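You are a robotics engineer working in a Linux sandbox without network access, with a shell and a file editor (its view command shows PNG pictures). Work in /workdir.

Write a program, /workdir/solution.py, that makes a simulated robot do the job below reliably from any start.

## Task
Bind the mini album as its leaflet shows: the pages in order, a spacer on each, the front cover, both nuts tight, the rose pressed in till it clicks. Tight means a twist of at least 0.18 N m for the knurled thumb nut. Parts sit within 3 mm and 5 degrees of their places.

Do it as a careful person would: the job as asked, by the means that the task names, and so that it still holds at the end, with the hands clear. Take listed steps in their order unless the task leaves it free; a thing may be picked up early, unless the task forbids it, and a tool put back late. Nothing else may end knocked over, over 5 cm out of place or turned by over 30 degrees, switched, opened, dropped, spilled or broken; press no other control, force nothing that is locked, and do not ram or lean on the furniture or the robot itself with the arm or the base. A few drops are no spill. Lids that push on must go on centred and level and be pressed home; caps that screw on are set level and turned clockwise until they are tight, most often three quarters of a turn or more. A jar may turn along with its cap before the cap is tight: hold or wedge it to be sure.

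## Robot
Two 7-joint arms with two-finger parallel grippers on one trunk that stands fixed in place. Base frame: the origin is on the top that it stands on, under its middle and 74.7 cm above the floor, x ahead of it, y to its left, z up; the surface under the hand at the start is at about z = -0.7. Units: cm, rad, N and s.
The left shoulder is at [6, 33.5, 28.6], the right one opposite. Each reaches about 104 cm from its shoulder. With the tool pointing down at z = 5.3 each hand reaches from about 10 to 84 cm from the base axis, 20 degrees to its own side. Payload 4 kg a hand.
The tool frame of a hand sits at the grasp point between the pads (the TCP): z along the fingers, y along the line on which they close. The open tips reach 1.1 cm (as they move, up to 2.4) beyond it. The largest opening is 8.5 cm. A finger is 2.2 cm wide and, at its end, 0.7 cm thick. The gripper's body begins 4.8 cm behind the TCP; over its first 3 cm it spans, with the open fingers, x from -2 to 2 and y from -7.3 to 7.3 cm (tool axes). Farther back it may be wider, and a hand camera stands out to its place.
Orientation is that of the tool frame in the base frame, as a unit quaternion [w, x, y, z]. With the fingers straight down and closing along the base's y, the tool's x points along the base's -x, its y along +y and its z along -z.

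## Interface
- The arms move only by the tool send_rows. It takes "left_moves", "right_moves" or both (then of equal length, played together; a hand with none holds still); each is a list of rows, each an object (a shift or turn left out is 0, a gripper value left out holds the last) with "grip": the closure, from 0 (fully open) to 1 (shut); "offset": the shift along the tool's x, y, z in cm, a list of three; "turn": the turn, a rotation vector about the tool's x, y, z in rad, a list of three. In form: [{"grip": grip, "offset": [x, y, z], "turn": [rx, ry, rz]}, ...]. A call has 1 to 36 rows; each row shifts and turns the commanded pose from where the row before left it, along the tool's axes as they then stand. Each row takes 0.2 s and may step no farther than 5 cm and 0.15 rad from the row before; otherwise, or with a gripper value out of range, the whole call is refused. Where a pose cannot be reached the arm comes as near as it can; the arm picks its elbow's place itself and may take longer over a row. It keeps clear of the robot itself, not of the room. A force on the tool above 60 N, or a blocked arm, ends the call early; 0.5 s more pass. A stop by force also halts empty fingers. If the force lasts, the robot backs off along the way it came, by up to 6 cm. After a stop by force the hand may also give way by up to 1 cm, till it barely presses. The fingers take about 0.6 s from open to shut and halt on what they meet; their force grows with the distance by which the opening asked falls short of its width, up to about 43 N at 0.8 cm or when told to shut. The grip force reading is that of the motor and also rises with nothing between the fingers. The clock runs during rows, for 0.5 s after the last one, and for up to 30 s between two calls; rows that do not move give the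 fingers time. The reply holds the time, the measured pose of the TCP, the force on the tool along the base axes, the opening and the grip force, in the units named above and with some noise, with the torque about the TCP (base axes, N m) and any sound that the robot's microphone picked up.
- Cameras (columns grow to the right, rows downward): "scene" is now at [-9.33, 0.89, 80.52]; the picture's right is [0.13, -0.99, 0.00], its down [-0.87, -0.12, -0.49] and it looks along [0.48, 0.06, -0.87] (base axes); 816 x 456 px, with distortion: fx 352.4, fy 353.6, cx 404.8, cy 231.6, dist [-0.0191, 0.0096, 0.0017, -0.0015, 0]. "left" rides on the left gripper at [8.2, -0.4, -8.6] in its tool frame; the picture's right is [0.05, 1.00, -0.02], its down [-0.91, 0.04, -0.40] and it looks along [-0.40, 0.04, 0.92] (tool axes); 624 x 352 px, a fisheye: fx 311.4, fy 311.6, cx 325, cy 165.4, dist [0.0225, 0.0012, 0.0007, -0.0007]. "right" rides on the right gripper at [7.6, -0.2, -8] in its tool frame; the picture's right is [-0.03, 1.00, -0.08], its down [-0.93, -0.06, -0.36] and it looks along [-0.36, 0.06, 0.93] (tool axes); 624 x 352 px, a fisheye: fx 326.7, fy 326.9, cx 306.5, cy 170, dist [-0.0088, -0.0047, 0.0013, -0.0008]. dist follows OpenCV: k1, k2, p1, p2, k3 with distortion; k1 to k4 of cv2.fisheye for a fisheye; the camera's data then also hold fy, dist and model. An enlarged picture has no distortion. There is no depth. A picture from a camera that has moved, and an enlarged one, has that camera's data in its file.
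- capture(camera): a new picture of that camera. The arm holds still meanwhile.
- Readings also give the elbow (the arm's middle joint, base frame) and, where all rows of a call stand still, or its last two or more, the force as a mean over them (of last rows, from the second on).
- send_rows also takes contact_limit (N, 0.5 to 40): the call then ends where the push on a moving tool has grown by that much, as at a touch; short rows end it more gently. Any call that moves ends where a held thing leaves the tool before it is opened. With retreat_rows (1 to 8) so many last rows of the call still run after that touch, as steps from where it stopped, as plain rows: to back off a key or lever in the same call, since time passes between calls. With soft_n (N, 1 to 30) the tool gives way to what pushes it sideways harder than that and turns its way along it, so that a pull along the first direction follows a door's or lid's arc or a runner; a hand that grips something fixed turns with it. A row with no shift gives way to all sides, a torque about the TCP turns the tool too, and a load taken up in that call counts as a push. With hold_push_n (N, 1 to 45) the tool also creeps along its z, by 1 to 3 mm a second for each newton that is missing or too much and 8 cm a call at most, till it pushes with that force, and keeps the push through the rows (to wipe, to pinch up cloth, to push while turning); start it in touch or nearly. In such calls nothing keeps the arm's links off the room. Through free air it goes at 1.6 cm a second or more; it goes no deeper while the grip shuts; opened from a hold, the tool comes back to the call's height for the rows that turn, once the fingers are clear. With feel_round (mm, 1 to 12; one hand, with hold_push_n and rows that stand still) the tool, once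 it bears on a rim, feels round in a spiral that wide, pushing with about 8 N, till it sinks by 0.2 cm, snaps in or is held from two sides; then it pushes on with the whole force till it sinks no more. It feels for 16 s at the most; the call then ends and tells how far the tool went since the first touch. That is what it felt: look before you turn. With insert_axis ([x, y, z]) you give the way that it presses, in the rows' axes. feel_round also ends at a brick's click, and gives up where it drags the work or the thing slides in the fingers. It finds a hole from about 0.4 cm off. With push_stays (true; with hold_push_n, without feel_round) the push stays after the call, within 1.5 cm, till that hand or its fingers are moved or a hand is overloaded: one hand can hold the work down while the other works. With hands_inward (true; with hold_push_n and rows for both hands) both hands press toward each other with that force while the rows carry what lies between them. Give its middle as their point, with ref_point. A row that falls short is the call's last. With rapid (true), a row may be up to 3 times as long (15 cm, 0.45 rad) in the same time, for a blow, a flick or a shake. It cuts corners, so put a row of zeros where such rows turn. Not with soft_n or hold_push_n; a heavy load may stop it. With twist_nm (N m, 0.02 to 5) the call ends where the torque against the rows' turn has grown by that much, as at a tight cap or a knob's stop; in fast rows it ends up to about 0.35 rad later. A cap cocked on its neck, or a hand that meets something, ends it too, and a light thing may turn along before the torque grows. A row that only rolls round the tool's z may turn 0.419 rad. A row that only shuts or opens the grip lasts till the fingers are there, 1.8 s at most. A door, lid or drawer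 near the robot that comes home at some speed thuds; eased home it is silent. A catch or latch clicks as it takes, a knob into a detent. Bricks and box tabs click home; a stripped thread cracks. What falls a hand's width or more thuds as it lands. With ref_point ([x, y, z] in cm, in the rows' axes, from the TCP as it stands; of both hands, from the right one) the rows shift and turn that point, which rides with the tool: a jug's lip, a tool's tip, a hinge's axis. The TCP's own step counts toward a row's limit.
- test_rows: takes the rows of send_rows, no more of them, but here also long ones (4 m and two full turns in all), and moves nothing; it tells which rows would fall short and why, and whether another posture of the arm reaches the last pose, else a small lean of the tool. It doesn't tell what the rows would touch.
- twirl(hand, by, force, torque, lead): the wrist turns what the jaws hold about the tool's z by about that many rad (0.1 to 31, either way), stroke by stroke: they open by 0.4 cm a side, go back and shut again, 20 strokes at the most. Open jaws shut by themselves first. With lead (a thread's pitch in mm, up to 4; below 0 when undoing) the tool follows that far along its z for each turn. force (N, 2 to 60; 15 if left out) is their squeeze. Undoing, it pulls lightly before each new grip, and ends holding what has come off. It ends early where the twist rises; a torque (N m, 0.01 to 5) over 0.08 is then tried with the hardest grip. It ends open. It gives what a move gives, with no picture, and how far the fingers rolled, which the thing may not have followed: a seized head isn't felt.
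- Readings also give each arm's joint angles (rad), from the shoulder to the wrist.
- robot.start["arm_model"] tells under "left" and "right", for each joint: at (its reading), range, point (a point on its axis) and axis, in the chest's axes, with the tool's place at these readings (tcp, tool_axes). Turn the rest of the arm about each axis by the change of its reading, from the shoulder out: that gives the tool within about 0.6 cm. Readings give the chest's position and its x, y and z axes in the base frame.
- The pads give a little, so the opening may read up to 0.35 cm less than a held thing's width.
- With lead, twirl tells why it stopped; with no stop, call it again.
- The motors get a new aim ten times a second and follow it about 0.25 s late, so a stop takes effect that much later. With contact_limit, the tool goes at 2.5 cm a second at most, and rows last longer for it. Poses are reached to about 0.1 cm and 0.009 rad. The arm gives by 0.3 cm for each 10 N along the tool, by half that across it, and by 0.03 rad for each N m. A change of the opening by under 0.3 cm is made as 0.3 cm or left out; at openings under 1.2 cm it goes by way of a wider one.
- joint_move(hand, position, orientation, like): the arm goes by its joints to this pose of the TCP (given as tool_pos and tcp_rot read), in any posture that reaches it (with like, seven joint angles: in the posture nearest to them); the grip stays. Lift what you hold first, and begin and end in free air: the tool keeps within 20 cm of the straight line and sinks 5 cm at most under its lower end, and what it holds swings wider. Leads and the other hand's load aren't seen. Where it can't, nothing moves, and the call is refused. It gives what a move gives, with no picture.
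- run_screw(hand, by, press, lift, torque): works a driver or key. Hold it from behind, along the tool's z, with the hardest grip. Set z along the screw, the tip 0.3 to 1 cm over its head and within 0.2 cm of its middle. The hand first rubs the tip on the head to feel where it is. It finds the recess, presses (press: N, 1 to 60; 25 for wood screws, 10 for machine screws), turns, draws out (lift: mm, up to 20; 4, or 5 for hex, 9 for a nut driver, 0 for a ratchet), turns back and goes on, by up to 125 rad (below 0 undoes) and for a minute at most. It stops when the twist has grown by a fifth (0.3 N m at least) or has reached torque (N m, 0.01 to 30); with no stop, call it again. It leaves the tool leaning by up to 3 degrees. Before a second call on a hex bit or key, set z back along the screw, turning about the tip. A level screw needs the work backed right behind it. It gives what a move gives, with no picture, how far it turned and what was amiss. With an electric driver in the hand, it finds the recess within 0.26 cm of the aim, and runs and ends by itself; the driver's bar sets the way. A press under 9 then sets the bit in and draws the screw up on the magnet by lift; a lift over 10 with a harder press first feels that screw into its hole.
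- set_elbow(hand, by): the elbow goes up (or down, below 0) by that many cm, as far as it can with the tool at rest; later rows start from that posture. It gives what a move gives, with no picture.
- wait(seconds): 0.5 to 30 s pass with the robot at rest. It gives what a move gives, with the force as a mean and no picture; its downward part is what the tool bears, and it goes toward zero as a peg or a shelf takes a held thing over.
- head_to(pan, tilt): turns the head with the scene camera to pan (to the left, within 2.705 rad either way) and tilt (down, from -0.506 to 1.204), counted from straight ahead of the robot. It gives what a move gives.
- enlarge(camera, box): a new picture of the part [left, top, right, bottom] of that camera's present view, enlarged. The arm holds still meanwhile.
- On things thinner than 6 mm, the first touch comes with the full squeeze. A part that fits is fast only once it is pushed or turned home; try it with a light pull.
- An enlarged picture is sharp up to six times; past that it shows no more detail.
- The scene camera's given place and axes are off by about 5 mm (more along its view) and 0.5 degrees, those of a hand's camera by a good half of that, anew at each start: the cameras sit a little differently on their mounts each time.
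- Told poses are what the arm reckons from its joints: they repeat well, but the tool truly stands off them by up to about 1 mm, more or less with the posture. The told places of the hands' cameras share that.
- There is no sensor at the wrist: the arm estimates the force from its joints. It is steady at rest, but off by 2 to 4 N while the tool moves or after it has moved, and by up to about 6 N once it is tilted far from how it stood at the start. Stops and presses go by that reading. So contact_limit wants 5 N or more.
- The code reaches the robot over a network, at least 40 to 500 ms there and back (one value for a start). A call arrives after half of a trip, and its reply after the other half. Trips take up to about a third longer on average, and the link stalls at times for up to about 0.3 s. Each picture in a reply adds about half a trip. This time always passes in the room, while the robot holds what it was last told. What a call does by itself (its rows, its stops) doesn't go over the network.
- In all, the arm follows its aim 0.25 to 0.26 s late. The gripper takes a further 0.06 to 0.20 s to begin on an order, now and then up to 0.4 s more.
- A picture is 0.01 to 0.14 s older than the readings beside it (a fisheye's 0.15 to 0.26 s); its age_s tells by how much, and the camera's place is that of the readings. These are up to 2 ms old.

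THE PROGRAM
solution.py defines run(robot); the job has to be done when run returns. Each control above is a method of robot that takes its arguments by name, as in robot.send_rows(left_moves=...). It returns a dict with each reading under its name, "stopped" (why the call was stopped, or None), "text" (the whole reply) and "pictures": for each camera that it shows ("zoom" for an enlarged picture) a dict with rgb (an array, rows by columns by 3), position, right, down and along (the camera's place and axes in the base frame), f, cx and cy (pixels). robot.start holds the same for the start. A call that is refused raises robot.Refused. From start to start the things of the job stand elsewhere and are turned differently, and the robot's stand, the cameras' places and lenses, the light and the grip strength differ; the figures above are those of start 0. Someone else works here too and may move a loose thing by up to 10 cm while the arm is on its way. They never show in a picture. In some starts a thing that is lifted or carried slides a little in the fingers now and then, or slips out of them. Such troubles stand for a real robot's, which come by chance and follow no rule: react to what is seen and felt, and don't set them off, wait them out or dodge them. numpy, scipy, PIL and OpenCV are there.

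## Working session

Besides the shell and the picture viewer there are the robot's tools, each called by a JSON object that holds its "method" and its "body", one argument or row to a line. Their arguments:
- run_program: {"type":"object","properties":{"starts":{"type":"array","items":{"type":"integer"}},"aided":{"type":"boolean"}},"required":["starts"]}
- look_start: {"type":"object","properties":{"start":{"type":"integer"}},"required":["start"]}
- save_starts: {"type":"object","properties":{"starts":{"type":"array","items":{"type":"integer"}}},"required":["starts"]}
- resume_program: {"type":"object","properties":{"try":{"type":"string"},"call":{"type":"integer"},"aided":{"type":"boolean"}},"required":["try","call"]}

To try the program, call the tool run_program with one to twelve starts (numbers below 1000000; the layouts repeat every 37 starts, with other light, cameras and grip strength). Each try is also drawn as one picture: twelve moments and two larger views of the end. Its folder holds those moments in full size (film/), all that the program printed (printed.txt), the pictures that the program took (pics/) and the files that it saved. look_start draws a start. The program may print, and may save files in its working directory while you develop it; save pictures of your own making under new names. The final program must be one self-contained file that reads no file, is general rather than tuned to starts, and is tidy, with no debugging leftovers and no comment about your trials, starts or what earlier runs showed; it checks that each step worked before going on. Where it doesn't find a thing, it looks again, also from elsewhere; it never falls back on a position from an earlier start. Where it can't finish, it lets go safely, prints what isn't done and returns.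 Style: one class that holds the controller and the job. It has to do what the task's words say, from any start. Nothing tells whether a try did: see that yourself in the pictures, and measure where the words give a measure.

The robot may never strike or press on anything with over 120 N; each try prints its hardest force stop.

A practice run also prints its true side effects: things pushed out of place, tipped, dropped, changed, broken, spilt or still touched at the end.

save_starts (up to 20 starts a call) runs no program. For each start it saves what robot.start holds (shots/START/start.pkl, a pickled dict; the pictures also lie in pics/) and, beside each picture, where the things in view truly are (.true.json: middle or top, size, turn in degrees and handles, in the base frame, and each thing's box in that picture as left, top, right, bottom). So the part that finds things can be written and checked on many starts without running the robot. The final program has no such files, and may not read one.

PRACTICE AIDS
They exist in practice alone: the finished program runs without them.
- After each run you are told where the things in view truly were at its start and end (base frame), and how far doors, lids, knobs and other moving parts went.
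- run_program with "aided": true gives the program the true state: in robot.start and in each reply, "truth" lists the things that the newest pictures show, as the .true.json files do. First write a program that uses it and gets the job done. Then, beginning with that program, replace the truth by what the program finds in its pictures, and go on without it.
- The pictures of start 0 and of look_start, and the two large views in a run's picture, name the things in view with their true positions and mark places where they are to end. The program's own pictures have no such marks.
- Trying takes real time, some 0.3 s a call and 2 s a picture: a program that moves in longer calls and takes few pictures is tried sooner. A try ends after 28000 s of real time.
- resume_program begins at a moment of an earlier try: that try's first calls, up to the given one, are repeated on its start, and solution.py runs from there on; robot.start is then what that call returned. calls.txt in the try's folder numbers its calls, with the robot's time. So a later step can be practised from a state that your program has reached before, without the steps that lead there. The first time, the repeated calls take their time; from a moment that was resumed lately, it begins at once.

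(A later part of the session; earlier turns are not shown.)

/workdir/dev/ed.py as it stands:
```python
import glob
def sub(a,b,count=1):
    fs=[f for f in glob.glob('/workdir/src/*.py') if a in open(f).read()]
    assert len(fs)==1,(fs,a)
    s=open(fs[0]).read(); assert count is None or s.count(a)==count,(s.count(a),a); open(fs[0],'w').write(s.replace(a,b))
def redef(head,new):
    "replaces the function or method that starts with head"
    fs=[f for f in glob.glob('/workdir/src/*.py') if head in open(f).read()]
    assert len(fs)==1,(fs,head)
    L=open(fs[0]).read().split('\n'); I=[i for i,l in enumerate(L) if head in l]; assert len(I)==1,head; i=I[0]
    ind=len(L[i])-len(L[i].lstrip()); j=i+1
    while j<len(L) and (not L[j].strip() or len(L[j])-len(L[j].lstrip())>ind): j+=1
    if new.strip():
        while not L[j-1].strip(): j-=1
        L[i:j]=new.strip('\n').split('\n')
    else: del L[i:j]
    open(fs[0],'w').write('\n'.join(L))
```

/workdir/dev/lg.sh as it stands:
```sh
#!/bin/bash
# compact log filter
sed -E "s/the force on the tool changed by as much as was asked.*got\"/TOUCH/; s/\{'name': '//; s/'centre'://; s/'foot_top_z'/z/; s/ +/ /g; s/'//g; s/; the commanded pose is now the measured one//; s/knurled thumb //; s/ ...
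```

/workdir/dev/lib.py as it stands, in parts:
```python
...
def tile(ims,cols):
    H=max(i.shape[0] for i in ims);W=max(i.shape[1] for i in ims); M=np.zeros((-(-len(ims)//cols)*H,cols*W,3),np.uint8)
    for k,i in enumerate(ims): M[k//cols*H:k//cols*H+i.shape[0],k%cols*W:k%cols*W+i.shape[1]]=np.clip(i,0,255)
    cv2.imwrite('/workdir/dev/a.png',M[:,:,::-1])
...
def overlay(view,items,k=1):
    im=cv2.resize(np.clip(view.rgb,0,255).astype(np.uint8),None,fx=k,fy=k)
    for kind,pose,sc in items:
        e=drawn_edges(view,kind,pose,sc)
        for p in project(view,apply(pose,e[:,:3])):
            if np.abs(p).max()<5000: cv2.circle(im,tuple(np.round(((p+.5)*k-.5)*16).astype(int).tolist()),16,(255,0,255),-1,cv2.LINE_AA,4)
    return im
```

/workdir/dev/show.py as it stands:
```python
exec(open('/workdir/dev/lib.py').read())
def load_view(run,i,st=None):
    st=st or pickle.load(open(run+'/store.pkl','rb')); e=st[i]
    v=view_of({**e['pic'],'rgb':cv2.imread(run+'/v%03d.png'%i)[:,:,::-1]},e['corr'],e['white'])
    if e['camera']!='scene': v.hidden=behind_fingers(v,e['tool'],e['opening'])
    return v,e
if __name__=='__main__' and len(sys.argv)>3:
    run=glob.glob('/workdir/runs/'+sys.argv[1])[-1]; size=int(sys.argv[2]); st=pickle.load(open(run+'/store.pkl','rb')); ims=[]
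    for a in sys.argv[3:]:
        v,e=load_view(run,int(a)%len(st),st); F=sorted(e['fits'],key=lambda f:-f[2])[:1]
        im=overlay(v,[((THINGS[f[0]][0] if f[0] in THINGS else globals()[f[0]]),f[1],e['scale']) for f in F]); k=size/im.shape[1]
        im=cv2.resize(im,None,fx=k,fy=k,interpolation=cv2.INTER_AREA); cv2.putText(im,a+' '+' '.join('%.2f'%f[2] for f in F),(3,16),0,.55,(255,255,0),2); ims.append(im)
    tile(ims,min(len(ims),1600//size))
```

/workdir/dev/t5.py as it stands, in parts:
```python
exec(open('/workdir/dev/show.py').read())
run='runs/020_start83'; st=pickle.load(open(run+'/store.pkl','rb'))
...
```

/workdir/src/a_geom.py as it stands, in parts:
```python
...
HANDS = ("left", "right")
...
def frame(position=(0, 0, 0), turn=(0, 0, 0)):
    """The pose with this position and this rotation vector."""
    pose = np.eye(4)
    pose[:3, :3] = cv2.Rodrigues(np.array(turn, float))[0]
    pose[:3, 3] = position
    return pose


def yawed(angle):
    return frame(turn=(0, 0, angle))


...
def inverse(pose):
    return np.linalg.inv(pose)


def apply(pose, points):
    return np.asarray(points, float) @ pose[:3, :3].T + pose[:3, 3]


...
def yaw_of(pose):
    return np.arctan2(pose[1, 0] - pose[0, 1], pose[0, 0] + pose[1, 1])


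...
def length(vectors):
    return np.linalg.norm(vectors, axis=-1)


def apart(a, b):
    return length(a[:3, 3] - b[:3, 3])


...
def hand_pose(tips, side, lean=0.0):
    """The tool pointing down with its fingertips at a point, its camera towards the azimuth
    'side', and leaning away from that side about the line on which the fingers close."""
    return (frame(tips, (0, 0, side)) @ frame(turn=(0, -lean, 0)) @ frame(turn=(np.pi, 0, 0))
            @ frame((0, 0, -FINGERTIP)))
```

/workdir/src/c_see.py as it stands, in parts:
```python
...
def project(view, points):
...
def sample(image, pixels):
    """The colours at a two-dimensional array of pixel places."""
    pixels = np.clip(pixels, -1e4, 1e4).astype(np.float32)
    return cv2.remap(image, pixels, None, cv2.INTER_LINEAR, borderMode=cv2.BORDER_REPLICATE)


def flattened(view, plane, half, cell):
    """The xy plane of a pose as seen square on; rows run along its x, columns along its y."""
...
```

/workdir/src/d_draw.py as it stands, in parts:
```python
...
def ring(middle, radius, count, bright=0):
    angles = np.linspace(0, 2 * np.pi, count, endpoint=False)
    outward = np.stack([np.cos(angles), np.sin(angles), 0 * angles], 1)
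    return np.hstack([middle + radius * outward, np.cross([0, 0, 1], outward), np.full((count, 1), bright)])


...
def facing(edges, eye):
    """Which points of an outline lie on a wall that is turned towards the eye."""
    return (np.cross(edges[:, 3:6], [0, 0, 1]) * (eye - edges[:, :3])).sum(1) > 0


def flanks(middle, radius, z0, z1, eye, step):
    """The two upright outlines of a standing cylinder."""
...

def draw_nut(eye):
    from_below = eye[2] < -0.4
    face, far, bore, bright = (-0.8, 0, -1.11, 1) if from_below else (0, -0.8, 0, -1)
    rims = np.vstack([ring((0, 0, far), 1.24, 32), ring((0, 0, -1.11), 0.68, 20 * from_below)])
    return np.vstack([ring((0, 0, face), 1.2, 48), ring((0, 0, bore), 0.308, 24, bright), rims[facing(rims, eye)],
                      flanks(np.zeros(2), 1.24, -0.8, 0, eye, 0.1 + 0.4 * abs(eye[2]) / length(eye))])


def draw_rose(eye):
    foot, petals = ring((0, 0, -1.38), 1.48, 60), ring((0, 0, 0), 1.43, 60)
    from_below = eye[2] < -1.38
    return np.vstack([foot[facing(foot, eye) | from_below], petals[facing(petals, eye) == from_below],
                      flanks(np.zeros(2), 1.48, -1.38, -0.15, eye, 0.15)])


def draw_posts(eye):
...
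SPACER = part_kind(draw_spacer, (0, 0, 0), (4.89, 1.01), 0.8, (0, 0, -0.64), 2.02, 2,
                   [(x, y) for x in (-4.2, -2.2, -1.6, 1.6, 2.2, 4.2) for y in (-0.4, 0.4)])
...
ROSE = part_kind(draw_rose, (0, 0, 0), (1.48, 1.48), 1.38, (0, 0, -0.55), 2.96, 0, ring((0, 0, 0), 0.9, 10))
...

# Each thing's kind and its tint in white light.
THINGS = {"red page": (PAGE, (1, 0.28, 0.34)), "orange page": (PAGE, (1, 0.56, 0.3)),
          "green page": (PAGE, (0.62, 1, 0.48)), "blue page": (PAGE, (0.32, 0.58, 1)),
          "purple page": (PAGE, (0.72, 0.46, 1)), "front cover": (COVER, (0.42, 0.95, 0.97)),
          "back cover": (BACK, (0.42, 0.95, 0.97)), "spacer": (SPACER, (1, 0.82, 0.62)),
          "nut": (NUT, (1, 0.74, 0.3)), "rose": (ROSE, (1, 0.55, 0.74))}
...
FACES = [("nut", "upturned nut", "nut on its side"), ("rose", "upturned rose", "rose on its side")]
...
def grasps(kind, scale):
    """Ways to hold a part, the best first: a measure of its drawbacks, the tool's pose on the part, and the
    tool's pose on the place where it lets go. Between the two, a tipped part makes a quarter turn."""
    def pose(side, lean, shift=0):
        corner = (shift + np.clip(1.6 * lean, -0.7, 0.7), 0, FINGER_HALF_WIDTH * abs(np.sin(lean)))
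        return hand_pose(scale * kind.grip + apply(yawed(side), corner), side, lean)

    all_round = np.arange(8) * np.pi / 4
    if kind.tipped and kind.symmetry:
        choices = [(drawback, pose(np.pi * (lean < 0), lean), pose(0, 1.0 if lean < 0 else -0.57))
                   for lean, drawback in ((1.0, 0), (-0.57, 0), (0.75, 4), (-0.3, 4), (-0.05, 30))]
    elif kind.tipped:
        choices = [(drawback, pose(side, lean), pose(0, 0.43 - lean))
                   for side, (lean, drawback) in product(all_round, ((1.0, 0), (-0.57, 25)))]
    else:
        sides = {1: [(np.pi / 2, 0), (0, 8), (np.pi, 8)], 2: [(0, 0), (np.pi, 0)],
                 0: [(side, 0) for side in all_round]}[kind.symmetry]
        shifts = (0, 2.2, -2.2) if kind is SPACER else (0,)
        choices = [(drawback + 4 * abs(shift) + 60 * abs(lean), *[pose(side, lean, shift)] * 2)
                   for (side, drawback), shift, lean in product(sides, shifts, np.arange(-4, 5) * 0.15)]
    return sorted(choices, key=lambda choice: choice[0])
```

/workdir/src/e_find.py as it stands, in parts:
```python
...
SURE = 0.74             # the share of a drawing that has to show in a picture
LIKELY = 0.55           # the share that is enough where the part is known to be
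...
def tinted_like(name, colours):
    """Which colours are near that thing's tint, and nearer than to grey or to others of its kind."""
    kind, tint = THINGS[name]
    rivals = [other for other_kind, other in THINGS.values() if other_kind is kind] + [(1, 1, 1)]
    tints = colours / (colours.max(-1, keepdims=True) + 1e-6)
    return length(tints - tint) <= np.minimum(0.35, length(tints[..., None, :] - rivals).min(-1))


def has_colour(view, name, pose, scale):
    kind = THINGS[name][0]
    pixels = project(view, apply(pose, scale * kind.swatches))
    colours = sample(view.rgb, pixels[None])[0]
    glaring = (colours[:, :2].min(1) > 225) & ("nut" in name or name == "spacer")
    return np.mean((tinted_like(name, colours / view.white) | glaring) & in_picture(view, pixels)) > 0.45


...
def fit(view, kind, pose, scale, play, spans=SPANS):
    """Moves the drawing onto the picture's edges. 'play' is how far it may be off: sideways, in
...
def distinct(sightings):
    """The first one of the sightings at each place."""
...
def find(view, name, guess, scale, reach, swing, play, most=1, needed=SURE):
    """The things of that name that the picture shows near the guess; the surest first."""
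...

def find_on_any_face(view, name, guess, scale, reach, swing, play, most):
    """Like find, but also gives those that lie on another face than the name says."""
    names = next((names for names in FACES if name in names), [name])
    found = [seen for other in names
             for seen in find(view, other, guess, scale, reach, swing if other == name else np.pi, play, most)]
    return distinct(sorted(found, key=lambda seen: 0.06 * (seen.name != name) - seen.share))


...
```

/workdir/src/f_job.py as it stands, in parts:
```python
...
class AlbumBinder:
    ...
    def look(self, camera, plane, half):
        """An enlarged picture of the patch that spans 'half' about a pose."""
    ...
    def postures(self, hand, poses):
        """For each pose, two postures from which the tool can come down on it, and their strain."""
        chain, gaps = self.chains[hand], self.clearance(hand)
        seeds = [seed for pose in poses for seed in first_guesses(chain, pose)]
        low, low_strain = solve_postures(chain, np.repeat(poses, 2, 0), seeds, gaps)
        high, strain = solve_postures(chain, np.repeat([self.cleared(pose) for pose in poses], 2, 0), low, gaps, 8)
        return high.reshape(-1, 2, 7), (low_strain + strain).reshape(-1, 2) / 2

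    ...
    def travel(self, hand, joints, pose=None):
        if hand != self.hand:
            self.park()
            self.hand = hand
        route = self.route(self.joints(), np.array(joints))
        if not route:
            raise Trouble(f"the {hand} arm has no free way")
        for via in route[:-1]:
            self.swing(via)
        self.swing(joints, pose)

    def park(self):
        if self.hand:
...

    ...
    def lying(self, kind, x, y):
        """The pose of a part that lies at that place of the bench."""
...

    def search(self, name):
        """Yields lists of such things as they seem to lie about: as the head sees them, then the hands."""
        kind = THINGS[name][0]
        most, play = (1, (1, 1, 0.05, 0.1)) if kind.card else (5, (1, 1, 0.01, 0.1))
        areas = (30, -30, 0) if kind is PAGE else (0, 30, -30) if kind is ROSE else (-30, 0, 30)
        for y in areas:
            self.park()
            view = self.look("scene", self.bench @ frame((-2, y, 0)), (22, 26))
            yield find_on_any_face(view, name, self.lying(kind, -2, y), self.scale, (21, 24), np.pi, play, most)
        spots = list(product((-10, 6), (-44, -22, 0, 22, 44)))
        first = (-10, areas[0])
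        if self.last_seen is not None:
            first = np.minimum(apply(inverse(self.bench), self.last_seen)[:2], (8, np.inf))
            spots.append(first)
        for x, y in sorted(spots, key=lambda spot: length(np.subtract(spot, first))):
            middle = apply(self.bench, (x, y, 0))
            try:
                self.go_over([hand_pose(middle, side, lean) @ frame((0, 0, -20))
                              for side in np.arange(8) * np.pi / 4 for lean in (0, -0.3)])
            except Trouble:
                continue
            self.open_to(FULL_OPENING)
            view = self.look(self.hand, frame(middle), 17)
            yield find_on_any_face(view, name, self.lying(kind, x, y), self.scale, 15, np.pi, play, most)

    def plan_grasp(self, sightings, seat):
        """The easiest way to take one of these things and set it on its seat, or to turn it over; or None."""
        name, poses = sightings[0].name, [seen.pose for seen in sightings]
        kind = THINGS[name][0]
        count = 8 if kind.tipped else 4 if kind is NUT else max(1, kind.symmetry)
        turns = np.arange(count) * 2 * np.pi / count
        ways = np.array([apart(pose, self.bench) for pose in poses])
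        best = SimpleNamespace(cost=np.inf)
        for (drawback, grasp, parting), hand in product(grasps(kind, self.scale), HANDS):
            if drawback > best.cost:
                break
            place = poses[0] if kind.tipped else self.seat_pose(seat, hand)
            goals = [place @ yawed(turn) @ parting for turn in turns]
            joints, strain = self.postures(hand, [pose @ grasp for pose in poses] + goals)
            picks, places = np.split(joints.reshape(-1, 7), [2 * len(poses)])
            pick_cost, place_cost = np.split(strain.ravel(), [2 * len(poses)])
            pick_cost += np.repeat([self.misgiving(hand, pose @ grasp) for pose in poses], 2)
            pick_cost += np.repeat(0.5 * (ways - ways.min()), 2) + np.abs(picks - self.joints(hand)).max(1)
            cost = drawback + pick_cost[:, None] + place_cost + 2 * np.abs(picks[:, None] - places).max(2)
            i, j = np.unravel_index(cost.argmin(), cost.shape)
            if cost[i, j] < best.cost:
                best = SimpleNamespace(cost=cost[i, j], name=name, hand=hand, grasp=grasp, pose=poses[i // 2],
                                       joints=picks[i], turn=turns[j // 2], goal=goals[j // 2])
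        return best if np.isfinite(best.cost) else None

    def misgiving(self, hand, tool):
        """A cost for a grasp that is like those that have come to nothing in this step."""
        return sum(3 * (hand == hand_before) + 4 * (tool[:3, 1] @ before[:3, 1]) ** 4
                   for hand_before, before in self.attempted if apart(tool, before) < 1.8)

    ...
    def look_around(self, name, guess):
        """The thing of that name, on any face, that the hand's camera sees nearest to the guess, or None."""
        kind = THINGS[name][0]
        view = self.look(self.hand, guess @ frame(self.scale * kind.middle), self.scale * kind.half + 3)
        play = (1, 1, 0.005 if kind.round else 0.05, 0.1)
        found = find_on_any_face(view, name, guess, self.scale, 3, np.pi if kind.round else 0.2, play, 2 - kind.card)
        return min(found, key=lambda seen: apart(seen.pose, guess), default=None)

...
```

```bash
cd /workdir && sed -n '/ 244 .*look_at/,$p' runs/021_start0/log.txt | grep -v "lower.*short 0.00" | dev/lg.sh 135 ; echo; sed -n '/checkpoint nut/,$p' runs/021_start3/log.txt | grep -v "lower.*short 0.00" | dev/lg.sh 135
```

```text
 244 501.4 look_at v45 upturned rose [0.62, 0.39, 0.86, 0.29, 0.3, 0.54] [-0.84 -0.02 -0.2 ] [-0.001 0. 0.001] | album: [10.9 3.21 0.98
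 248 513.5 look_at v46 upturned rose [0.84, 0.93, 0.38] [-0.85 -0.03 -0.19] [0.001 0.002 -0.001] | album: [10.89 3.22 0.99] [0.002 0.00
 254 523.4 look_at v47 upturned rose [0.87, 0.93, 0.33] [-0.85 -0.04 -0.23] [-0.001 0.002 -0. ] | album: [10.88 3.23 0.96] [0. 0.002 -1
 261 542.8 look_at v48 upturned rose [0.83, 0.91, 0.37] [-0.83 -0.04 -0.22] [-0.001 -0.001 -0. ] | album: [10.88 3.21 0.97] [-0.001 0. 
 263 547.0 truth resin rose, [44.6, 14.6, 1.0], yaw: 93.0, tilt: 180, z: [0.1, 1.9]}
 264 547.0 search v49 [(rose, 0.89, [38.2 -11.73 0.67] [-0. 0.001 -0.253]), (rose, 0.89, [44.79 14.52 1. ] [-0.002 -0.001 -0.246])]
 265 547.0 search v50 [(upturned rose, 0.92, [44.42 14.45 1.01] [0.002 -0.006 -0.081])]
 265 547.0 ==== checkpoint right rose cpu 41
 269 558.1 look_at v51 upturned rose [0.84, 0.95, 0.36] [-0.87 -0.06 -0.18] [-0.001 -0. 0. ] | album: [10.9 3.25 0.98] [-0.001 0.001 -1
 269 558.1 plan 1 FORCED turn of upturned rose left cost 14.6 side 0.00 lean 1.00 shift -1.3 turn 0.00 [10.86 3.24 1.01] [-0.001 0.001 
 274 569.1 look_at v52 upturned rose [0.55, 0.93, 0.26, 0.14] [0.04 0.05 0.04] [0.002 0.009 0.004] | album: [10.91 3.21 1.05] [0.008 0.
 278 574.1 look_at v53 upturned rose [0.94] [-0.01 0.01 -0.03] [0. 0.004 0. ] | album: [10.92 3.22 1.02] [0.011 0.009 -1.477]
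 281 579.0 shut 2.92 43.0 [0.1, -0.7, -2.6]
 295 604.3 look_at v54 rose on its side [0.53, 0.54, 0.53, 0.51, 0.38, 0.89, 0.49] [-0.65 -0.03 0.04] [0. -0.006 -0.009] | album: [10.8
 295 604.3 plan 1 FORCED turn of rose on its side right cost 20.9 side 3.14 lean -0.30 shift -0.2 turn 3.14 [10.86 3.86 1.06] [0.003 0.
 300 616.4 look_at v55 rose on its side [0.57, 0.43, 0.5, 0.39, 0.87, 0.42] [-0.07 -0.04 0.05] [-0. 0.006 -0.001] | album: [10.82 3.93 
 304 621.3 look_at v56 rose on its side [0.91, 0.39] [0.06 0.02 -0.09] [-0. -0.001 0.002] | album: [10.84 3.87 1.03] [0.007 0.006 -1.48
 307 626.1 shut 2.92 43.1 [0.9, 0.3, 2.3]
 320 651.1 look_at v57 rose [0.87, 0.78, 0.46, 0.49, 0.34, 0.32] [1.11 0.03 0.12] [0. 0.004 0.001] | album: [10.94 2.82 1.23] [0.011 0.
 320 651.1 plan 1 right cost 4.2 side -2.36 lean 0.00 shift 0.0 turn 0.00 [10.94 2.82 1.23] [0.011 0.009 -1.486]
 328 663.0 look_at v58 rose [0.86, 0.83, 0.54] [-0.07 0.05 -0.13] [-0.001 -0.004 0.002] | album: [10.98 2.89 1.1 ] [0.007 0.008 -1.484]
 332 668.0 look_at v59 rose [0.83] [0.01 -0.01 0.04] [-0.001 -0.003 -0. ] | album: [10.97 2.89 1.14] [0.004 0.006 -1.484]
 335 673.0 shut 2.92 42.6 [-0.3, 0.1, 0.5]
 338 676.8 look_at v60 rose [0.77, 0.41] [-0.03 -0.03 -0.01] [0.002 -0.001 0. ] | album: [10.89 2.9 9.6 ] [0.001 -0.003 -1.484]
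 344 689.6 truth resin rose, [44.6, 14.3, 1.0], yaw: -101.0, tilt: 0, z: [0.1, 1.9]}

 59 94.1 ==== checkpoint nut cpu 5
 61 98.3 plan 2 right cost 4.0 side 0.79 lean 0.00 shift -0.0 turn 0.00 [-7.36 -44.66 0.95] [-0.002 -0.002 -0. ]
 65 106.6 look_at v19 nut [0.85, 0.57, 0.32, 0.32, 0.16, 0.15, 0.26] [0.31 -0.42 -0.07] [-0.001 0.002 0. ] | album: [-7.05 -45.08 0.89]
 65 106.6 plan 1 FORCED turn of upturned nut left cost 16.8 side -1.57 lean 1.00 shift 0.0 turn 1.57 [-7.03 -44.99 1.03] [0. 0. 0.001]
 71 125.9 shut 2.39 50.1 [-0.1, 2.0, -0.2]
 79 148.2 now [31.15 -46.35 1.48] [0.173 -2.136 -2.138]
 81 149.2 look_at v20 nut [0.56, 0.68, 0.53, 0.59, 0.73, 0.41, 0.43, 0.3, 0.43] None | album: None 
 84 156.2 truth nut, [35.5, -47.4, 0.5], yaw: 44.0, tilt: 0, z: [-0.1, 1.0]}
 84 156.2 truth nut, [31.4, -46.8, 1.1], yaw: -170.0, tilt: 90, z: [-0.4, 2.6]}
 85 156.2 search v21 [(nut, 0.98, [35.27 -47.26 0.88] [-0. 0. 0.161]), (nut on its side, 0.97, [31.17 -46.44 0.98] [-0.002 -0.002 -1.42
 86 156.2 search v22 []
 86 156.2 ==== checkpoint right nut cpu 14
 90 166.9 look_at v23 nut [0.34, 0.56, 0.61] None | album: None 
 92 171.3 plan 1 right cost 4.1 side 0.00 lean 0.00 shift 0.0 turn 0.00 [-3.18 -47.2 0.7 ] [-0. -0.001 -0. ]
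 96 179.7 look_at v25 nut [0.82, 0.4, 0.56, 0.33, 0.48, 0.24, 0.19, 0.35, 0.31] [0.24 -0.3 0.17] [-0.003 -0.001 -0.001] | album: [-2.94
 100 183.9 look_at v26 nut [0.91] [-0.03 0.05 -0.06] [-0.001 0.001 0. ] | album: [-2.97 -47.45 0.8 ] [-0.005 -0.001 -0.001]
 103 188.1 shut 2.28 51.0 [-1.0, 0.6, 0.3]
 106 191.5 look_at v27 nut [0.87, 0.16] [0.03 0.03 -0.03] [-0.005 -0.008 -0. ] | album: [-3. -47.48 9.81] [-0.005 -0.009 0.001]
 112 204.1 truth nut, [35.4, -47.4, 0.5], yaw: 45.0, tilt: 0, z: [-0.1, 1.0]}
 112 204.1 truth nut, [31.4, -46.8, 1.1], yaw: -170.0, tilt: 90, z: [-0.4, 2.6]}
 112 204.1 ==== checkpoint rose cpu 17
 113 204.1 plan 2 right cost 2.3 side 2.36 lean 0.00 shift -0.0 turn 0.00 [11.19 1.09 0.9 ] [0.001 -0.001 -0.09 ]
 117 212.5 look_at v29 rose [0.85, 0.86, 0.38] [-0.08 0.2 0.2 ] [0. -0.002 -0.001] | album: [11.13 1.3 1.1 ] [0.002 -0.003 -0.09 ] 
 117 212.5 plan 1 FORCED turn of upturned rose left cost 14.8 side 1.57 lean 1.00 shift -0.0 turn 1.57 [11.1 1.4 1.25] [0. 0. -0.089]
 123 227.0 shut 2.97 50.7 [-0.3, -1.2, -1.8]
 134 248.8 now [41.57 2.61 1.43] [-1.569 -0.056 0.056]
 136 249.9 look_at v30 rose on its side [0.46, 0.57, 0.43, 0.5, 0.51, 0.86, 0.47, 0.45] [-0.06 -0.07 -0.12] [-0.001 -0. -3.134] | album
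 141 256.4 look_at v31 rose [0.49, 0.46, 0.67] None | album: None 
 146 274.0 look_at v32 rose [0.45, 0.33, 0.43, 0.46, 0.37, 0.51] None | album: None 
 149 281.0 look_at v33 rose [0.55, 0.34, 0.51, 0.24, 0.66] None | album: None 
 151 284.7 truth resin rose, [41.6, 2.1, 1.4], yaw: 4.0, tilt: 90, z: [-0.2, 3.0]}
 152 284.7 search v34 [(rose, 0.96, [43.12 -22.45 0.8 ] [-0.002 0.005 0.265]), (rose, 0.8, [41.43 1.79 1.05] [0.001 0.001 0.034])]
 153 284.7 search v35 []
 153 284.7 ==== checkpoint right rose cpu 27
 157 294.5 look_at v36 rose [0.28, 0.25, 0.21, 0.29, 0.22, 0.54] None | album: None 
 159 298.2 plan 1 right cost 2.4 side 1.57 lean 0.00 shift -0.0 turn 0.00 [8.61 -24.08 0.48] [0.005 0.001 -0.107]
 163 306.1 look_at v38 upturned rose [0.3, 0.8, 0.24, 0.22] [-0.59 0.32 0.45] [-0.004 -0. -0. ] | album: [8.06 -23.7 0.94] [0.001 0.001
 163 306.1 plan 1 FORCED turn of upturned rose left cost 14.4 side -0.79 lean 1.00 shift -0.9 turn 3.14 [8.06 -23.6 1.08] [0.001 0.001 
 168 320.1 look_at v39 upturned rose [0.57, 0.89, 0.29, 0.28, 0.21, 0.21] [0.05 -0.12 -0.02] [-0.007 -0.005 -0.001] | album: [8.1 -23.7
 172 324.5 look_at v40 upturned rose [0.94] [-0.02 -0.02 0.01] [-0.005 -0.006 -0. ] | album: [8.07 -23.75 1.07] [-0.012 -0.009 -0.107]
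 174 327.8 send_rows ["stopped in row 7 (left hand): TOUCH] [-0.3, 0.4, 3.3]
 176 330.6 shut 2.97 50.3 [-1.3, -1.0, 6.8]
 184 345.4 send_rows ["stopped in row 9 (left hand): TOUCH] [-0.5, -2.3, 0.3]
 185 346.5 send_rows ["stopped in row 3 (left hand): TOUCH] [0.0, -1.3, 0.7]
 185 346.5 lower 8.78 short 6.49 [0.0, -1.3, 0.7] err [0. 0. 0.]
 190 350.8 look_at v41 rose [0.37, 0.34, 0.36, 0.35] None | album: None 
 193 356.1 plan NONE [(rose on its side, [52.62 -16.8 -0.25] [0. 0.002 -0.117])]
 194 356.1 plan 1 left cost 1.9 side -2.36 lean 0.00 shift 0.0 turn 0.00 [10.75 0.22 0.91] [0.001 0.001 -0.129]
 198 366.3 look_at v44 rose [0.41, 0.48, 0.68] None | album: None 
 210 386.1 plan 1 left cost 18.1 side 3.14 lean -0.15 shift -0.1 turn 0.00 [16.89 -19.26 2.07] [-0.003 -0.005 0.001]
 216 398.1 look_at v50 rose [0.59, 0.44, 0.26, 0.34, 0.19, 0.14] None | album: None 
 237 433.2 plan NONE [(rose on its side, [32.34 10.36 -2.91] [-0.007 0.091 0.158])]
 271 492.8 plan 1 FORCED turn of rose on its side left cost 6.0 side 3.14 lean -0.57 shift -0.6 turn 5.50 [-0.6 -39.26 7.97] [0.011 0.0
 277 505.2 look_at v68 rose on its side [] None | album: None 
 280 511.0 plan 1 FORCED turn of rose on its side left cost 13.4 side 3.14 lean -0.57 shift -0.6 turn 2.36 [-6.7 6.73 2.32] [-0.011 0.0
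 284 522.4 look_at v70 rose on its side [] None | album: None 
 304 555.2 plan 1 FORCED turn of rose on its side right cost 12.4 side 0.00 lean 0.75 shift -0.9 turn 4.71 [4.76 8.44 4.33] [-0. 0.07 0
 308 569.3 look_at v78 rose on its side [] None | album: None 
 316 585.9 plan 1 left cost 26.7 side 3.14 lean -0.30 shift -0.2 turn 0.00 [17.27 -17.14 1.31] [0.008 0.007 0.001]
 322 600.3 look_at v83 rose [0.59, 0.61, 0.36, 0.35, 0.35, 0.24, 0.3, 0.26, 0.22] None | album: None 
 331 617.2 plan 1 FORCED turn of rose on its side right cost 5.3 side 3.14 lean -0.57 shift -0.6 turn 3.14 [-1.04 -33.52 8.55] [-0.048 
 335 625.8 look_at v88 rose on its side [] None | album: None 
 351 651.8 plan 1 FORCED turn of rose on its side right cost 8.6 side 3.14 lean -0.30 shift -0.2 turn 2.36 [-6.08 -39.9 7.33] [0.014 -0
 355 657.8 look_at v95 rose on its side [0.24, 0.24, 0.29, 0.32, 0.28, 0.28] None | album: None 
 355 657.8 GIVING UP the rose isnt where it was seen
 359 663.2 truth resin rose, [41.6, 2.1, 1.4], yaw: 4.0, tilt: 90, z: [-0.2, 3.0]}
```

View /workdir/runs/021_start3/film.png

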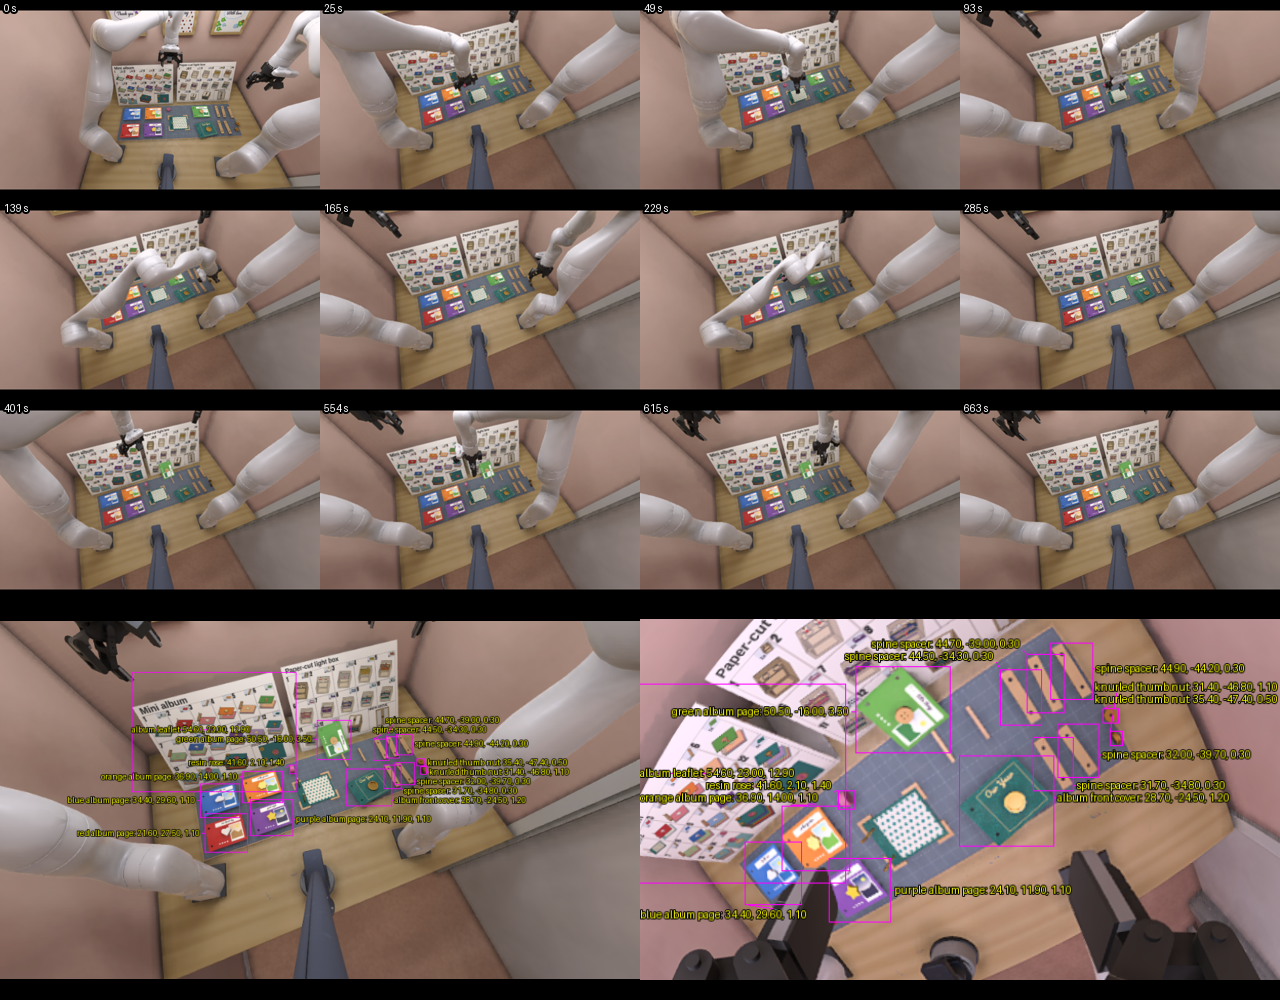

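```bash
cd /workdir && cat > dev/t6.py <<'EOF'
exec(open('/workdir/dev/show.py').read())
ims=[]
CASES=[(0,20,20,0),(0,32,32,0),(3,20,20,0),(3,23,20,0),(0,39,39,1),(0,40,39,1),(0,41,39,1),(0,42,39,1),(3,31,30,1),(3,32,30,1),(3,33,30,1),(3,36,30,1)]
for r,i,ref,k in CASES:
    run='runs/021_start%d'%r; st=pickle.load(open(run+'/store.pkl','rb')); n=FACES[k][2]
    g=max((f for f in st[ref]['fits'] if f[0]==n),key=lambda f:f[2])[1]
    v,e=load_view(run,i,st); s=fit(v,THINGS[n][0],g,e['scale'],(0.3,0.1,0.005,0.05))
    z=130/(v.focal[0]*1.6/apart(v.pose,g)); z=max(1,round(z))
    im=overlay(v,[(THINGS[n][0],s.pose,e['scale'])],z); c=(project(v,s.pose[:3,3])*z).astype(int); h=int(z*v.focal[0]*2.1/apart(v.pose,g))
    im=cv2.resize(im[max(0,c[1]-h):c[1]+h,max(0,c[0]-h):c[0]+h],(260,260)); cv2.putText(im,'%d/%d %.2f'%(r,i,s.share),(3,16),0,.55,(255,255,0),2); ims.append(im)
    F=find_on_any_face(v,FACES[k][0],g@frame((0.4,-0.5,0.1),(0,0,1)),e['scale'],3,np.pi,(1,1,0.005,0.1),2)
    print(r,i,'%.2f'%s.share,has_colour(v,n,s.pose,e['scale']),[(f.name,'%.2f'%f.share,(inverse(g)@f.pose)[:3,3].round(1),'%.2f'%yaw_of(inverse(g)@f.pose)) for f in F])
tile(ims,6)
EOF
python3 dev/t6.py
```

```text
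0 20 0.78 True [('nut on its side', '0.79', array([ 0.,  0., -0.]), '0.00')]
0 32 0.74 True [('nut on its side', '0.75', array([0., 0., 0.]), '0.00')]
3 20 0.73 True []
3 23 0.62 True []
0 39 0.91 True [('rose on its side', '0.91', array([ 0., -0., -0.]), '0.00')]
0 40 0.80 True [('rose on its side', '0.78', array([ 0.1, -0. ,  0.1]), '0.00')]
0 41 0.57 True []
0 42 0.74 True []
3 31 0.84 True []
3 32 0.63 True []
3 33 0.69 True []
3 36 0.57 True []
```

View /workdir/dev/a.png

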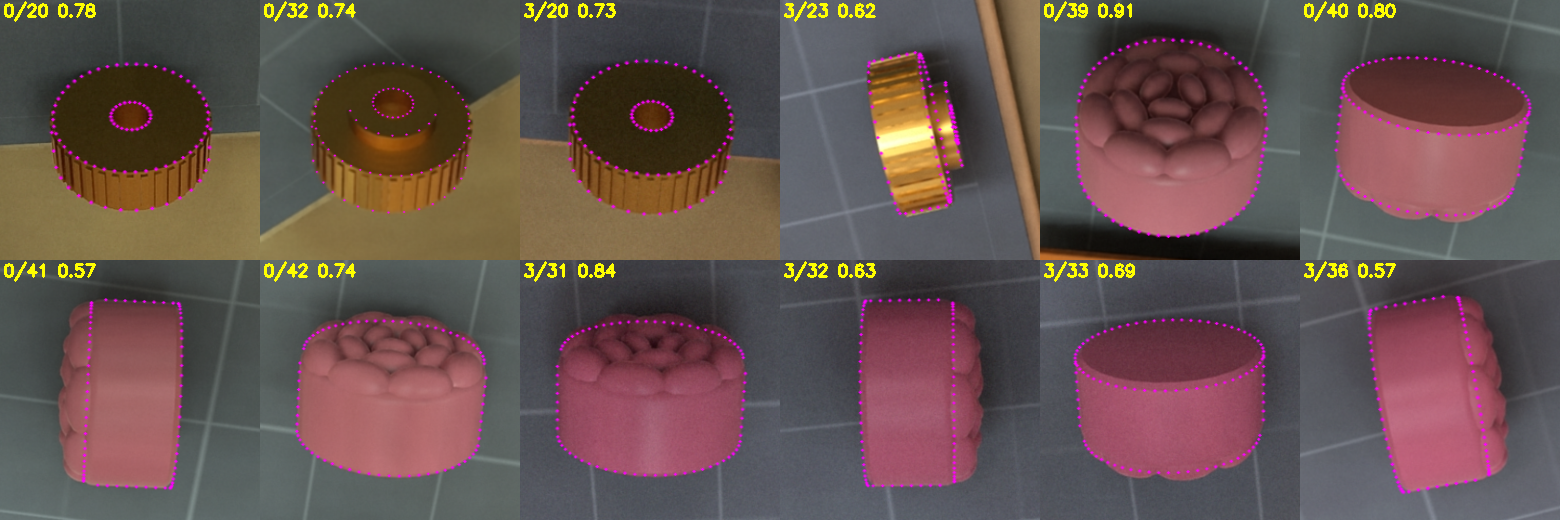

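```bash
cd /workdir && cat > dev/t7.py <<'EOF'
exec(open('/workdir/dev/show.py').read())
for run in sorted(glob.glob('runs/01[6-9]_*')+glob.glob('runs/02*')):
    try: st=pickle.load(open(run+'/store.pkl','rb'))
    except Exception: continue
    out=[]
    for i,e in enumerate(st):
        F=[f for f in e['fits'] if f[0] in('ROSE','upturned rose') and f[2]>0.75]
        if not F or run.endswith('021_start3') and i>35: continue
        f=max(F,key=lambda f:f[2]); v,_=load_view(run,i,st); kind=ROSE if f[0]=='ROSE' else THINGS[f[0]][0]
        pts=np.vstack([ring((0,0,kind.swatches[0,2]),r,24)[:,:3] for r in (0.5,0.9)])
        c=sample(cv2.GaussianBlur(v.rgb,(0,0),1),project(v,apply(f[1],e['scale']*pts))[None])[0]; b=c.sum(1); t=np.median(c/v.white,0)
        out.append('%d%s%s %.3f (%.2f %.2f)'%(i,e['camera'][0],'U' if f[0]!='ROSE' else '',b.std()/b.mean(),*(t/t.max())[1:]))
    if out: print(run[5:],' | '.join(out))
EOF
python3 dev/t7.py
```

```text
018_start1 152s 0.082 (0.59 0.79) | 153r 0.211 (0.54 0.75) | 154r 0.212 (0.56 0.76) | 157r 0.294 (0.52 0.70) | 158r 0.289 (0.54 0.71) | 159r 0.288 (0.51 0.72) | 160r 0.288 (0.54 0.73)
019_start58 139s 0.098 (0.56 0.84) | 140r 0.203 (0.53 0.80) | 141r 0.232 (0.54 0.79) | 142r 0.284 (0.51 0.75) | 144r 0.287 (0.51 0.75)
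019_start66 139s 0.082 (0.48 0.76) | 140r 0.206 (0.44 0.69) | 141r 0.217 (0.45 0.70) | 142r 0.298 (0.45 0.69) | 144r 0.306 (0.43 0.67)
020_start105 136s 0.096 (0.51 0.80) | 137l 0.210 (0.46 0.72) | 138l 0.211 (0.49 0.72) | 139l 0.263 (0.50 0.72)
020_start56 133s 0.092 (0.52 0.69) | 134l 0.184 (0.49 0.66) | 135l 0.212 (0.51 0.65) | 138l 0.277 (0.49 0.61)
020_start79 134s 0.085 (0.59 0.79) | 135l 0.180 (0.55 0.73) | 136l 0.209 (0.57 0.74) | 137l 0.274 (0.54 0.71) | 139l 0.273 (0.55 0.71)
020_start95 141s 0.104 (0.53 0.71) | 142l 0.198 (0.49 0.65) | 143l 0.211 (0.51 0.65)
021_start0 37s 0.084 (0.60 0.74) | 38r 0.228 (0.53 0.67) | 43s 0.058 (0.83 0.58) | 45lU 0.027 (0.60 0.77) | 46lU 0.010 (0.66 0.81) | 47lU 0.036 (0.60 0.74) | 48lU 0.025 (0.60 0.74) | 49sU 0.007 (0.65 0.78) | 50sU 0.008 (0.65 0.78) | 51rU 0.028 (0.60 0.74) | 52lU 0.014 (0.73 0.90) | 53lU 0.046 (0.74 0.91) | 57r 0.229 (0.55 0.71) | 58r 0.223 (0.53 0.67) | 59r 0.271 (0.54 0.67) | 60r 0.301 (0.52 0.64)
021_start3 28s 0.063 (0.84 0.62) | 29rU 0.205 (0.51 0.71) | 34s 0.061 (0.84 0.61)
```

```bash
cd /workdir && cat > /tmp/e.py <<'EOF'
exec(open('/workdir/dev/ed.py').read())
redef('def draw_nut(','''
def draw_nut(eye):
    from_below, edge_on = eye[2] < -0.4, abs(eye[2]) < 0.3 * length(eye)
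    face, far, mouth, bright = (-0.8, 0, -1.11, 1) if from_below else (0, -0.8, 0, -1)
    rims = np.vstack([ring((0, 0, far), 1.24, 32), ring((0, 0, -1.11), 0.68, 20 * from_below)])
    rest = flanks(np.zeros(2), 1.24, -0.8, 0, eye, 0.07) if edge_on else ring((0, 0, mouth), 0.308, 24, bright)
    return np.vstack([ring((0, 0, face), 1.2, 48), rims[facing(rims, eye)], rest])
''')
redef('def draw_rose(','''
def draw_rose(eye):
    from_below, edge_on = eye[2] < -1.38, abs(eye[2]) < 0.5 * length(eye)
    foot, petals = ring((0, 0, -1.38), 1.48, 60), ring((0, 0, 0), 1.43, 20 if edge_on else 60)
    return np.vstack([foot[facing(foot, eye) | from_below], petals[facing(petals, eye) == from_below],
                      flanks(np.zeros(2), 1.48, -1.38, -0.15, eye, 0.15)])
''')
sub('''    rivals = [other for other_kind, other in THINGS.values() if other_kind is kind] + [(1, 1, 1)]
''','''    rivals = [other for other_kind, other in THINGS.values() if other_kind is kind] + [(1, 1, 1)] + [WOOD] * kind.tipped
''')
sub('''"spacer": (SPACER, (1, 0.82, 0.62))''','''"spacer": (SPACER, WOOD)''')
sub('''# Each thing's kind and its tint in white light.
''','''# Each thing's kind and its tint in white light.
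WOOD = (1, 0.82, 0.62)
''')
redef('def find_on_any_face(','''
def is_plain(view, sighting, scale):
    """Whether the upper face of a round part shows no relief."""
    face = sighting.pose @ frame((0, 0, scale * THINGS[sighting.name][0].swatches[0, 2]))
    brightness = flattened(view, face, 0.7, 0.15).sum(2)
    return brightness.std() < 0.06 * brightness.mean()


def find_on_any_face(view, name, guess, scale, reach, swing, play, most):
    """Like find, but also gives those that lie on another face than the name says."""
    for upright, upturned, on_side in FACES:
        if name in (upright, upturned, on_side):
            break
    else:
        return find(view, name, guess, scale, reach, swing, play, most)
    found = [seen for other in (upright, upturned) for seen in find(view, other, guess, scale, reach, 0, play, most)
             if upright != "rose" or is_plain(view, seen, scale) == (other == upturned)]
    for yaw in np.arange(4) * np.pi / 2:
        found += find(view, on_side, guess @ yawed(yaw), scale, reach, np.pi / 4, play, most, (SURE + LIKELY) / 2)
    return distinct(sorted(found, key=lambda seen: 0.06 * (seen.name != name) - seen.share))
''')
sub('''        found = find_on_any_face(view, name, guess, self.scale, 3, np.pi if kind.round else 0.2, play, 2 - kind.card)
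''','''        found = find_on_any_face(view, name, guess, self.scale, 3, 0.2, play, 2 - kind.card)
''')
sub('''        for y in areas:
            self.park()
            view = self.look("scene", self.bench @ frame((-2, y, 0)), (22, 26))
            yield find_on_any_face(view, name, self.lying(kind, -2, y), self.scale, (21, 24), np.pi, play, most)
''','''        self.park()
        found = []
        for y in areas:
            view = self.look("scene", self.bench @ frame((-2, y, 0)), (22, 26))
            found += find_on_any_face(view, name, self.lying(kind, -2, y), self.scale, (21, 24), np.pi, play, most)
            yield [seen for seen in found if seen.name == name]
        yield sorted(found, key=lambda seen: -seen.share)
''')
sub('''        choices = [(drawback, pose(np.pi * (lean < 0), lean), pose(0, 1.0 if lean < 0 else -0.57))
                   for lean, drawback in ((1.0, 0), (-0.57, 0), (0.75, 4), (-0.3, 4), (-0.05, 30))]
    elif kind.tipped:
        choices = [(drawback, pose(side, lean), pose(0, 0.43 - lean))
''','''        choices = [(drawback, pose(np.pi * (lean < 0), lean), pose(0, 1.0 if lean < 0 else -0.57))
                   for lean, drawback in ((1.0, 0), (-0.57, 0), (0.75, 4), (-0.3, 4))]
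        choices += [(80, *[pose(side, lean)] * 2) for side, lean in product((0, np.pi), (0, 0.3, -0.3, 0.6))]
    elif kind.tipped:
        choices = [(drawback, pose(side, lean), pose(np.pi * (lean < 0), 0.43 - lean))
''')
sub('''    tool's pose on the place where it lets go. Between the two, a tipped part makes a quarter turn."""''',
'''    tool's pose on the place where it lets go. Between the two, a tipped part makes a quarter turn or,
    at worst, is only set down facing another way; on its side, its top faces along -x."""''')
sub('''        best = SimpleNamespace(cost=np.inf)
''','''        cramped = self.cramped(poses[0], turns) if kind.tipped else np.zeros(count)
        best = SimpleNamespace(cost=np.inf)
''')
sub('''            cost = drawback + pick_cost[:, None] + place_cost + 2''','''            place_cost += np.repeat(cramped, 2)
            cost = drawback + pick_cost[:, None] + place_cost + 2''')
sub('''    def misgiving(''','''    def cramped(self, place, turns):
        """A cost for each way of leaving a part on its side from which no hand could easily turn it on."""
        poses = [place @ hand_pose((0, 0, 0), turn, 1.0) for turn in turns]
        strain = np.min([self.postures(hand, poses)[1] for hand in HANDS], (0, 2)).clip(0, 50)
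        return strain - strain.min()

    def misgiving(''')
EOF
python3 /tmp/e.py; python3 dev/t6.py; cat > dev/t8.py <<'EOF'
exec(open('/workdir/dev/show.py').read())
from collections import Counter
for run in sorted(glob.glob('runs/01[89]_*')+glob.glob('runs/02*')):
    try: st=pickle.load(open(run+'/store.pkl','rb'))
    except Exception: continue
    out=[]; T=0
    for i,e in enumerate(st):
        for K,n in (('ROSE','rose'),('NUT','nut')):
            F=[f for f in e['fits'] if f[0]==K]
            if not F or run.endswith('021_start3') and i>36: continue
            A=e['albums']['right']; kind=THINGS[n][0]; v,_=load_view(run,i,st); t=time.process_time()
            if e['camera']=='scene':
                d=v.pose[:3,2]; c=v.pose[:3,3]+d*(A[2,3]-v.pose[2,3])/d[2]; y=30*round((apply(inverse(A),c)[1]+5.2)/30)
                S=find_on_any_face(v,n,A@frame((-2,y-5.2,kind.thickness-0.3)),e['scale'],(21,24),np.pi,(1,1,.01,.1),5); T=max(T,time.process_time()-t)
            elif e['opening']>8 and (inverse(A)@F[0][3])[2,3]<3:
                S=find_on_any_face(v,n,max(F,key=lambda f:f[2])[3],e['scale'],3,0.2,(1,1,.005,.1),2)
            else: continue
            out.append('%d%s:'%(i,e['camera'][0])+','.join(s.name.replace('upturned ','U').replace(' on its side','S')+'%.0f'%(100*s.share) for s in S))
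    if out: print(run[5:],'%.1fs'%T,' '.join(out))
EOF
python3 dev/t8.py
```

```text
0 20 0.78 True [('nut on its side', '0.78', array([ 0.,  0., -0.]), '0.00')]
0 32 0.72 True [('nut on its side', '0.74', array([-0.,  0.,  0.]), '0.00')]
3 20 0.72 True [('nut on its side', '0.71', array([ 0.,  0., -0.]), '0.00')]
3 23 0.61 True [('nut on its side', '0.77', array([-0.1,  0.1,  0.3]), '-0.02')]
0 39 0.91 True [('rose on its side', '0.89', array([-0., -0.,  0.]), '0.01')]
0 40 0.53 True []
0 41 0.71 True [('rose on its side', '0.71', array([0.1, 0. , 0. ]), '-0.00')]
0 42 0.89 True [('rose on its side', '0.89', array([0., 0., 0.]), '-0.00')]
3 31 0.96 True [('rose on its side', '0.96', array([ 0., -0., -0.]), '-0.01')]
3 32 0.75 True [('rose on its side', '0.76', array([ 0., -0., -0.]), '-0.00')]
3 33 0.67 True [('rose on its side', '0.68', array([ 0. , -0.1, -0.1]), '-0.00')]
3 36 0.75 True [('rose on its side', '0.76', array([-0. , -0.1,  0.1]), '-0.01')]
018_start1 2.4s 129s:nutS69,nutS65 132r:nut76 133r:nut83 141s: 143r:nut76 144r:nut83 152s:rose99,roseS73 153r:rose89
019_start58 3.0s 120s: 121r:nut87 131s:nut82 132l:nut86 139s:rose99,roseS73,roseS71,roseS67 140r:rose86
019_start66 3.2s 122s:nutS73,nutS68 123r:nut87 131s:nutS65 132r:nut85 139s:rose95,roseS82 140r:rose87
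020_start102 2.1s 110s: 111r:nut80 120s:nut92,nutS65 121l:nut85
020_start105 2.4s 112s: 113l:nut91 122s:nut93 123l:nut90 136s:rose99,roseS72 137l:rose88
020_start56 2.7s 109s:nutS67 110l:nut85 119s:nutS78,nutS66,nutS66 120l:nut84 133s:rose96 134l:rose88
020_start75 3.6s 118s:nutS69 119s:nutS67 121r:nut95 122r:nut84 125s: 126s:nutS67,nutS65,nutS65 127r:nut100 128r:Unut83 130s:nutS67 131s:nutS67 132r:nut100 133r:nut83 143s:nut93 165s:nut92,nutS77,nutS71,nutS71,nutS67
020_start79 3.5s 107s:nutS69,nutS65 108l:nut89,nut86 117s: 118l:nut87 120s:nutS68 121l:nut84 134s:rose93 135l:rose88
020_start83 3.1s 114s:nutS65 115l:nut89 117s:nutS65 118l:Unut81 119s: 120r:nut80 129s:nut81,nutS65 130l:Unut82 131s:nut80 132s:nut92,nutS65
020_start95 3.1s 114s:nutS66 115r:nut84 124s: 125l:nut87 127s: 128l:nut81 141s:rose97,roseS73 142l:rose88
021_start0 4.2s 18s:nutS67,nutS66,nutS66 19l:nut83 20r:nutS78 21s:nutS67,nutS66 22s:nutS65,nutS65 23l: 24l:Unut81 25l:Unut79 26l:Unut80 27s:nutS67,nutS66,nutS66,nutS66 28s:nutS65 29l:Unut79 30l:Unut77 32l:nutS74 33s:nutS67 34l:nut88 37s:rose92,rose87,roseS67 38r:rose91 39l:roseS91 40l: 41l:roseS71 42l:roseS89 43s:rose92,roseS89,roseS69 44s:roseS91,roseS67 45l:Urose86 46l:Urose93 47l:Urose93 48l:Urose91 49s:rose93,Urose93 50s:Urose92 51r:Urose95 52l:Urose93 54l:roseS89 55r:roseS88 57r:rose87 58r:rose86
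021_start3 4.2s 18s:nutS80,nutS72,nutS67,nutS66,nutS65 19r:nut83 20l:nutS72 21s:nutS77,nutS70 22s:nutS77,nutS74,nutS73,nutS66,nutS66 23r:nutS74 24s:nutS85,nutS73,nutS72,nutS69 25r:nut83 28s:rose96,rose92 29r:rose85 30l:roseS86 31l:roseS95 32l:roseS76 33l:roseS67 34s:rose96,rose82,roseS73 35s:rose92,roseS84,roseS73 36r:roseS75
```

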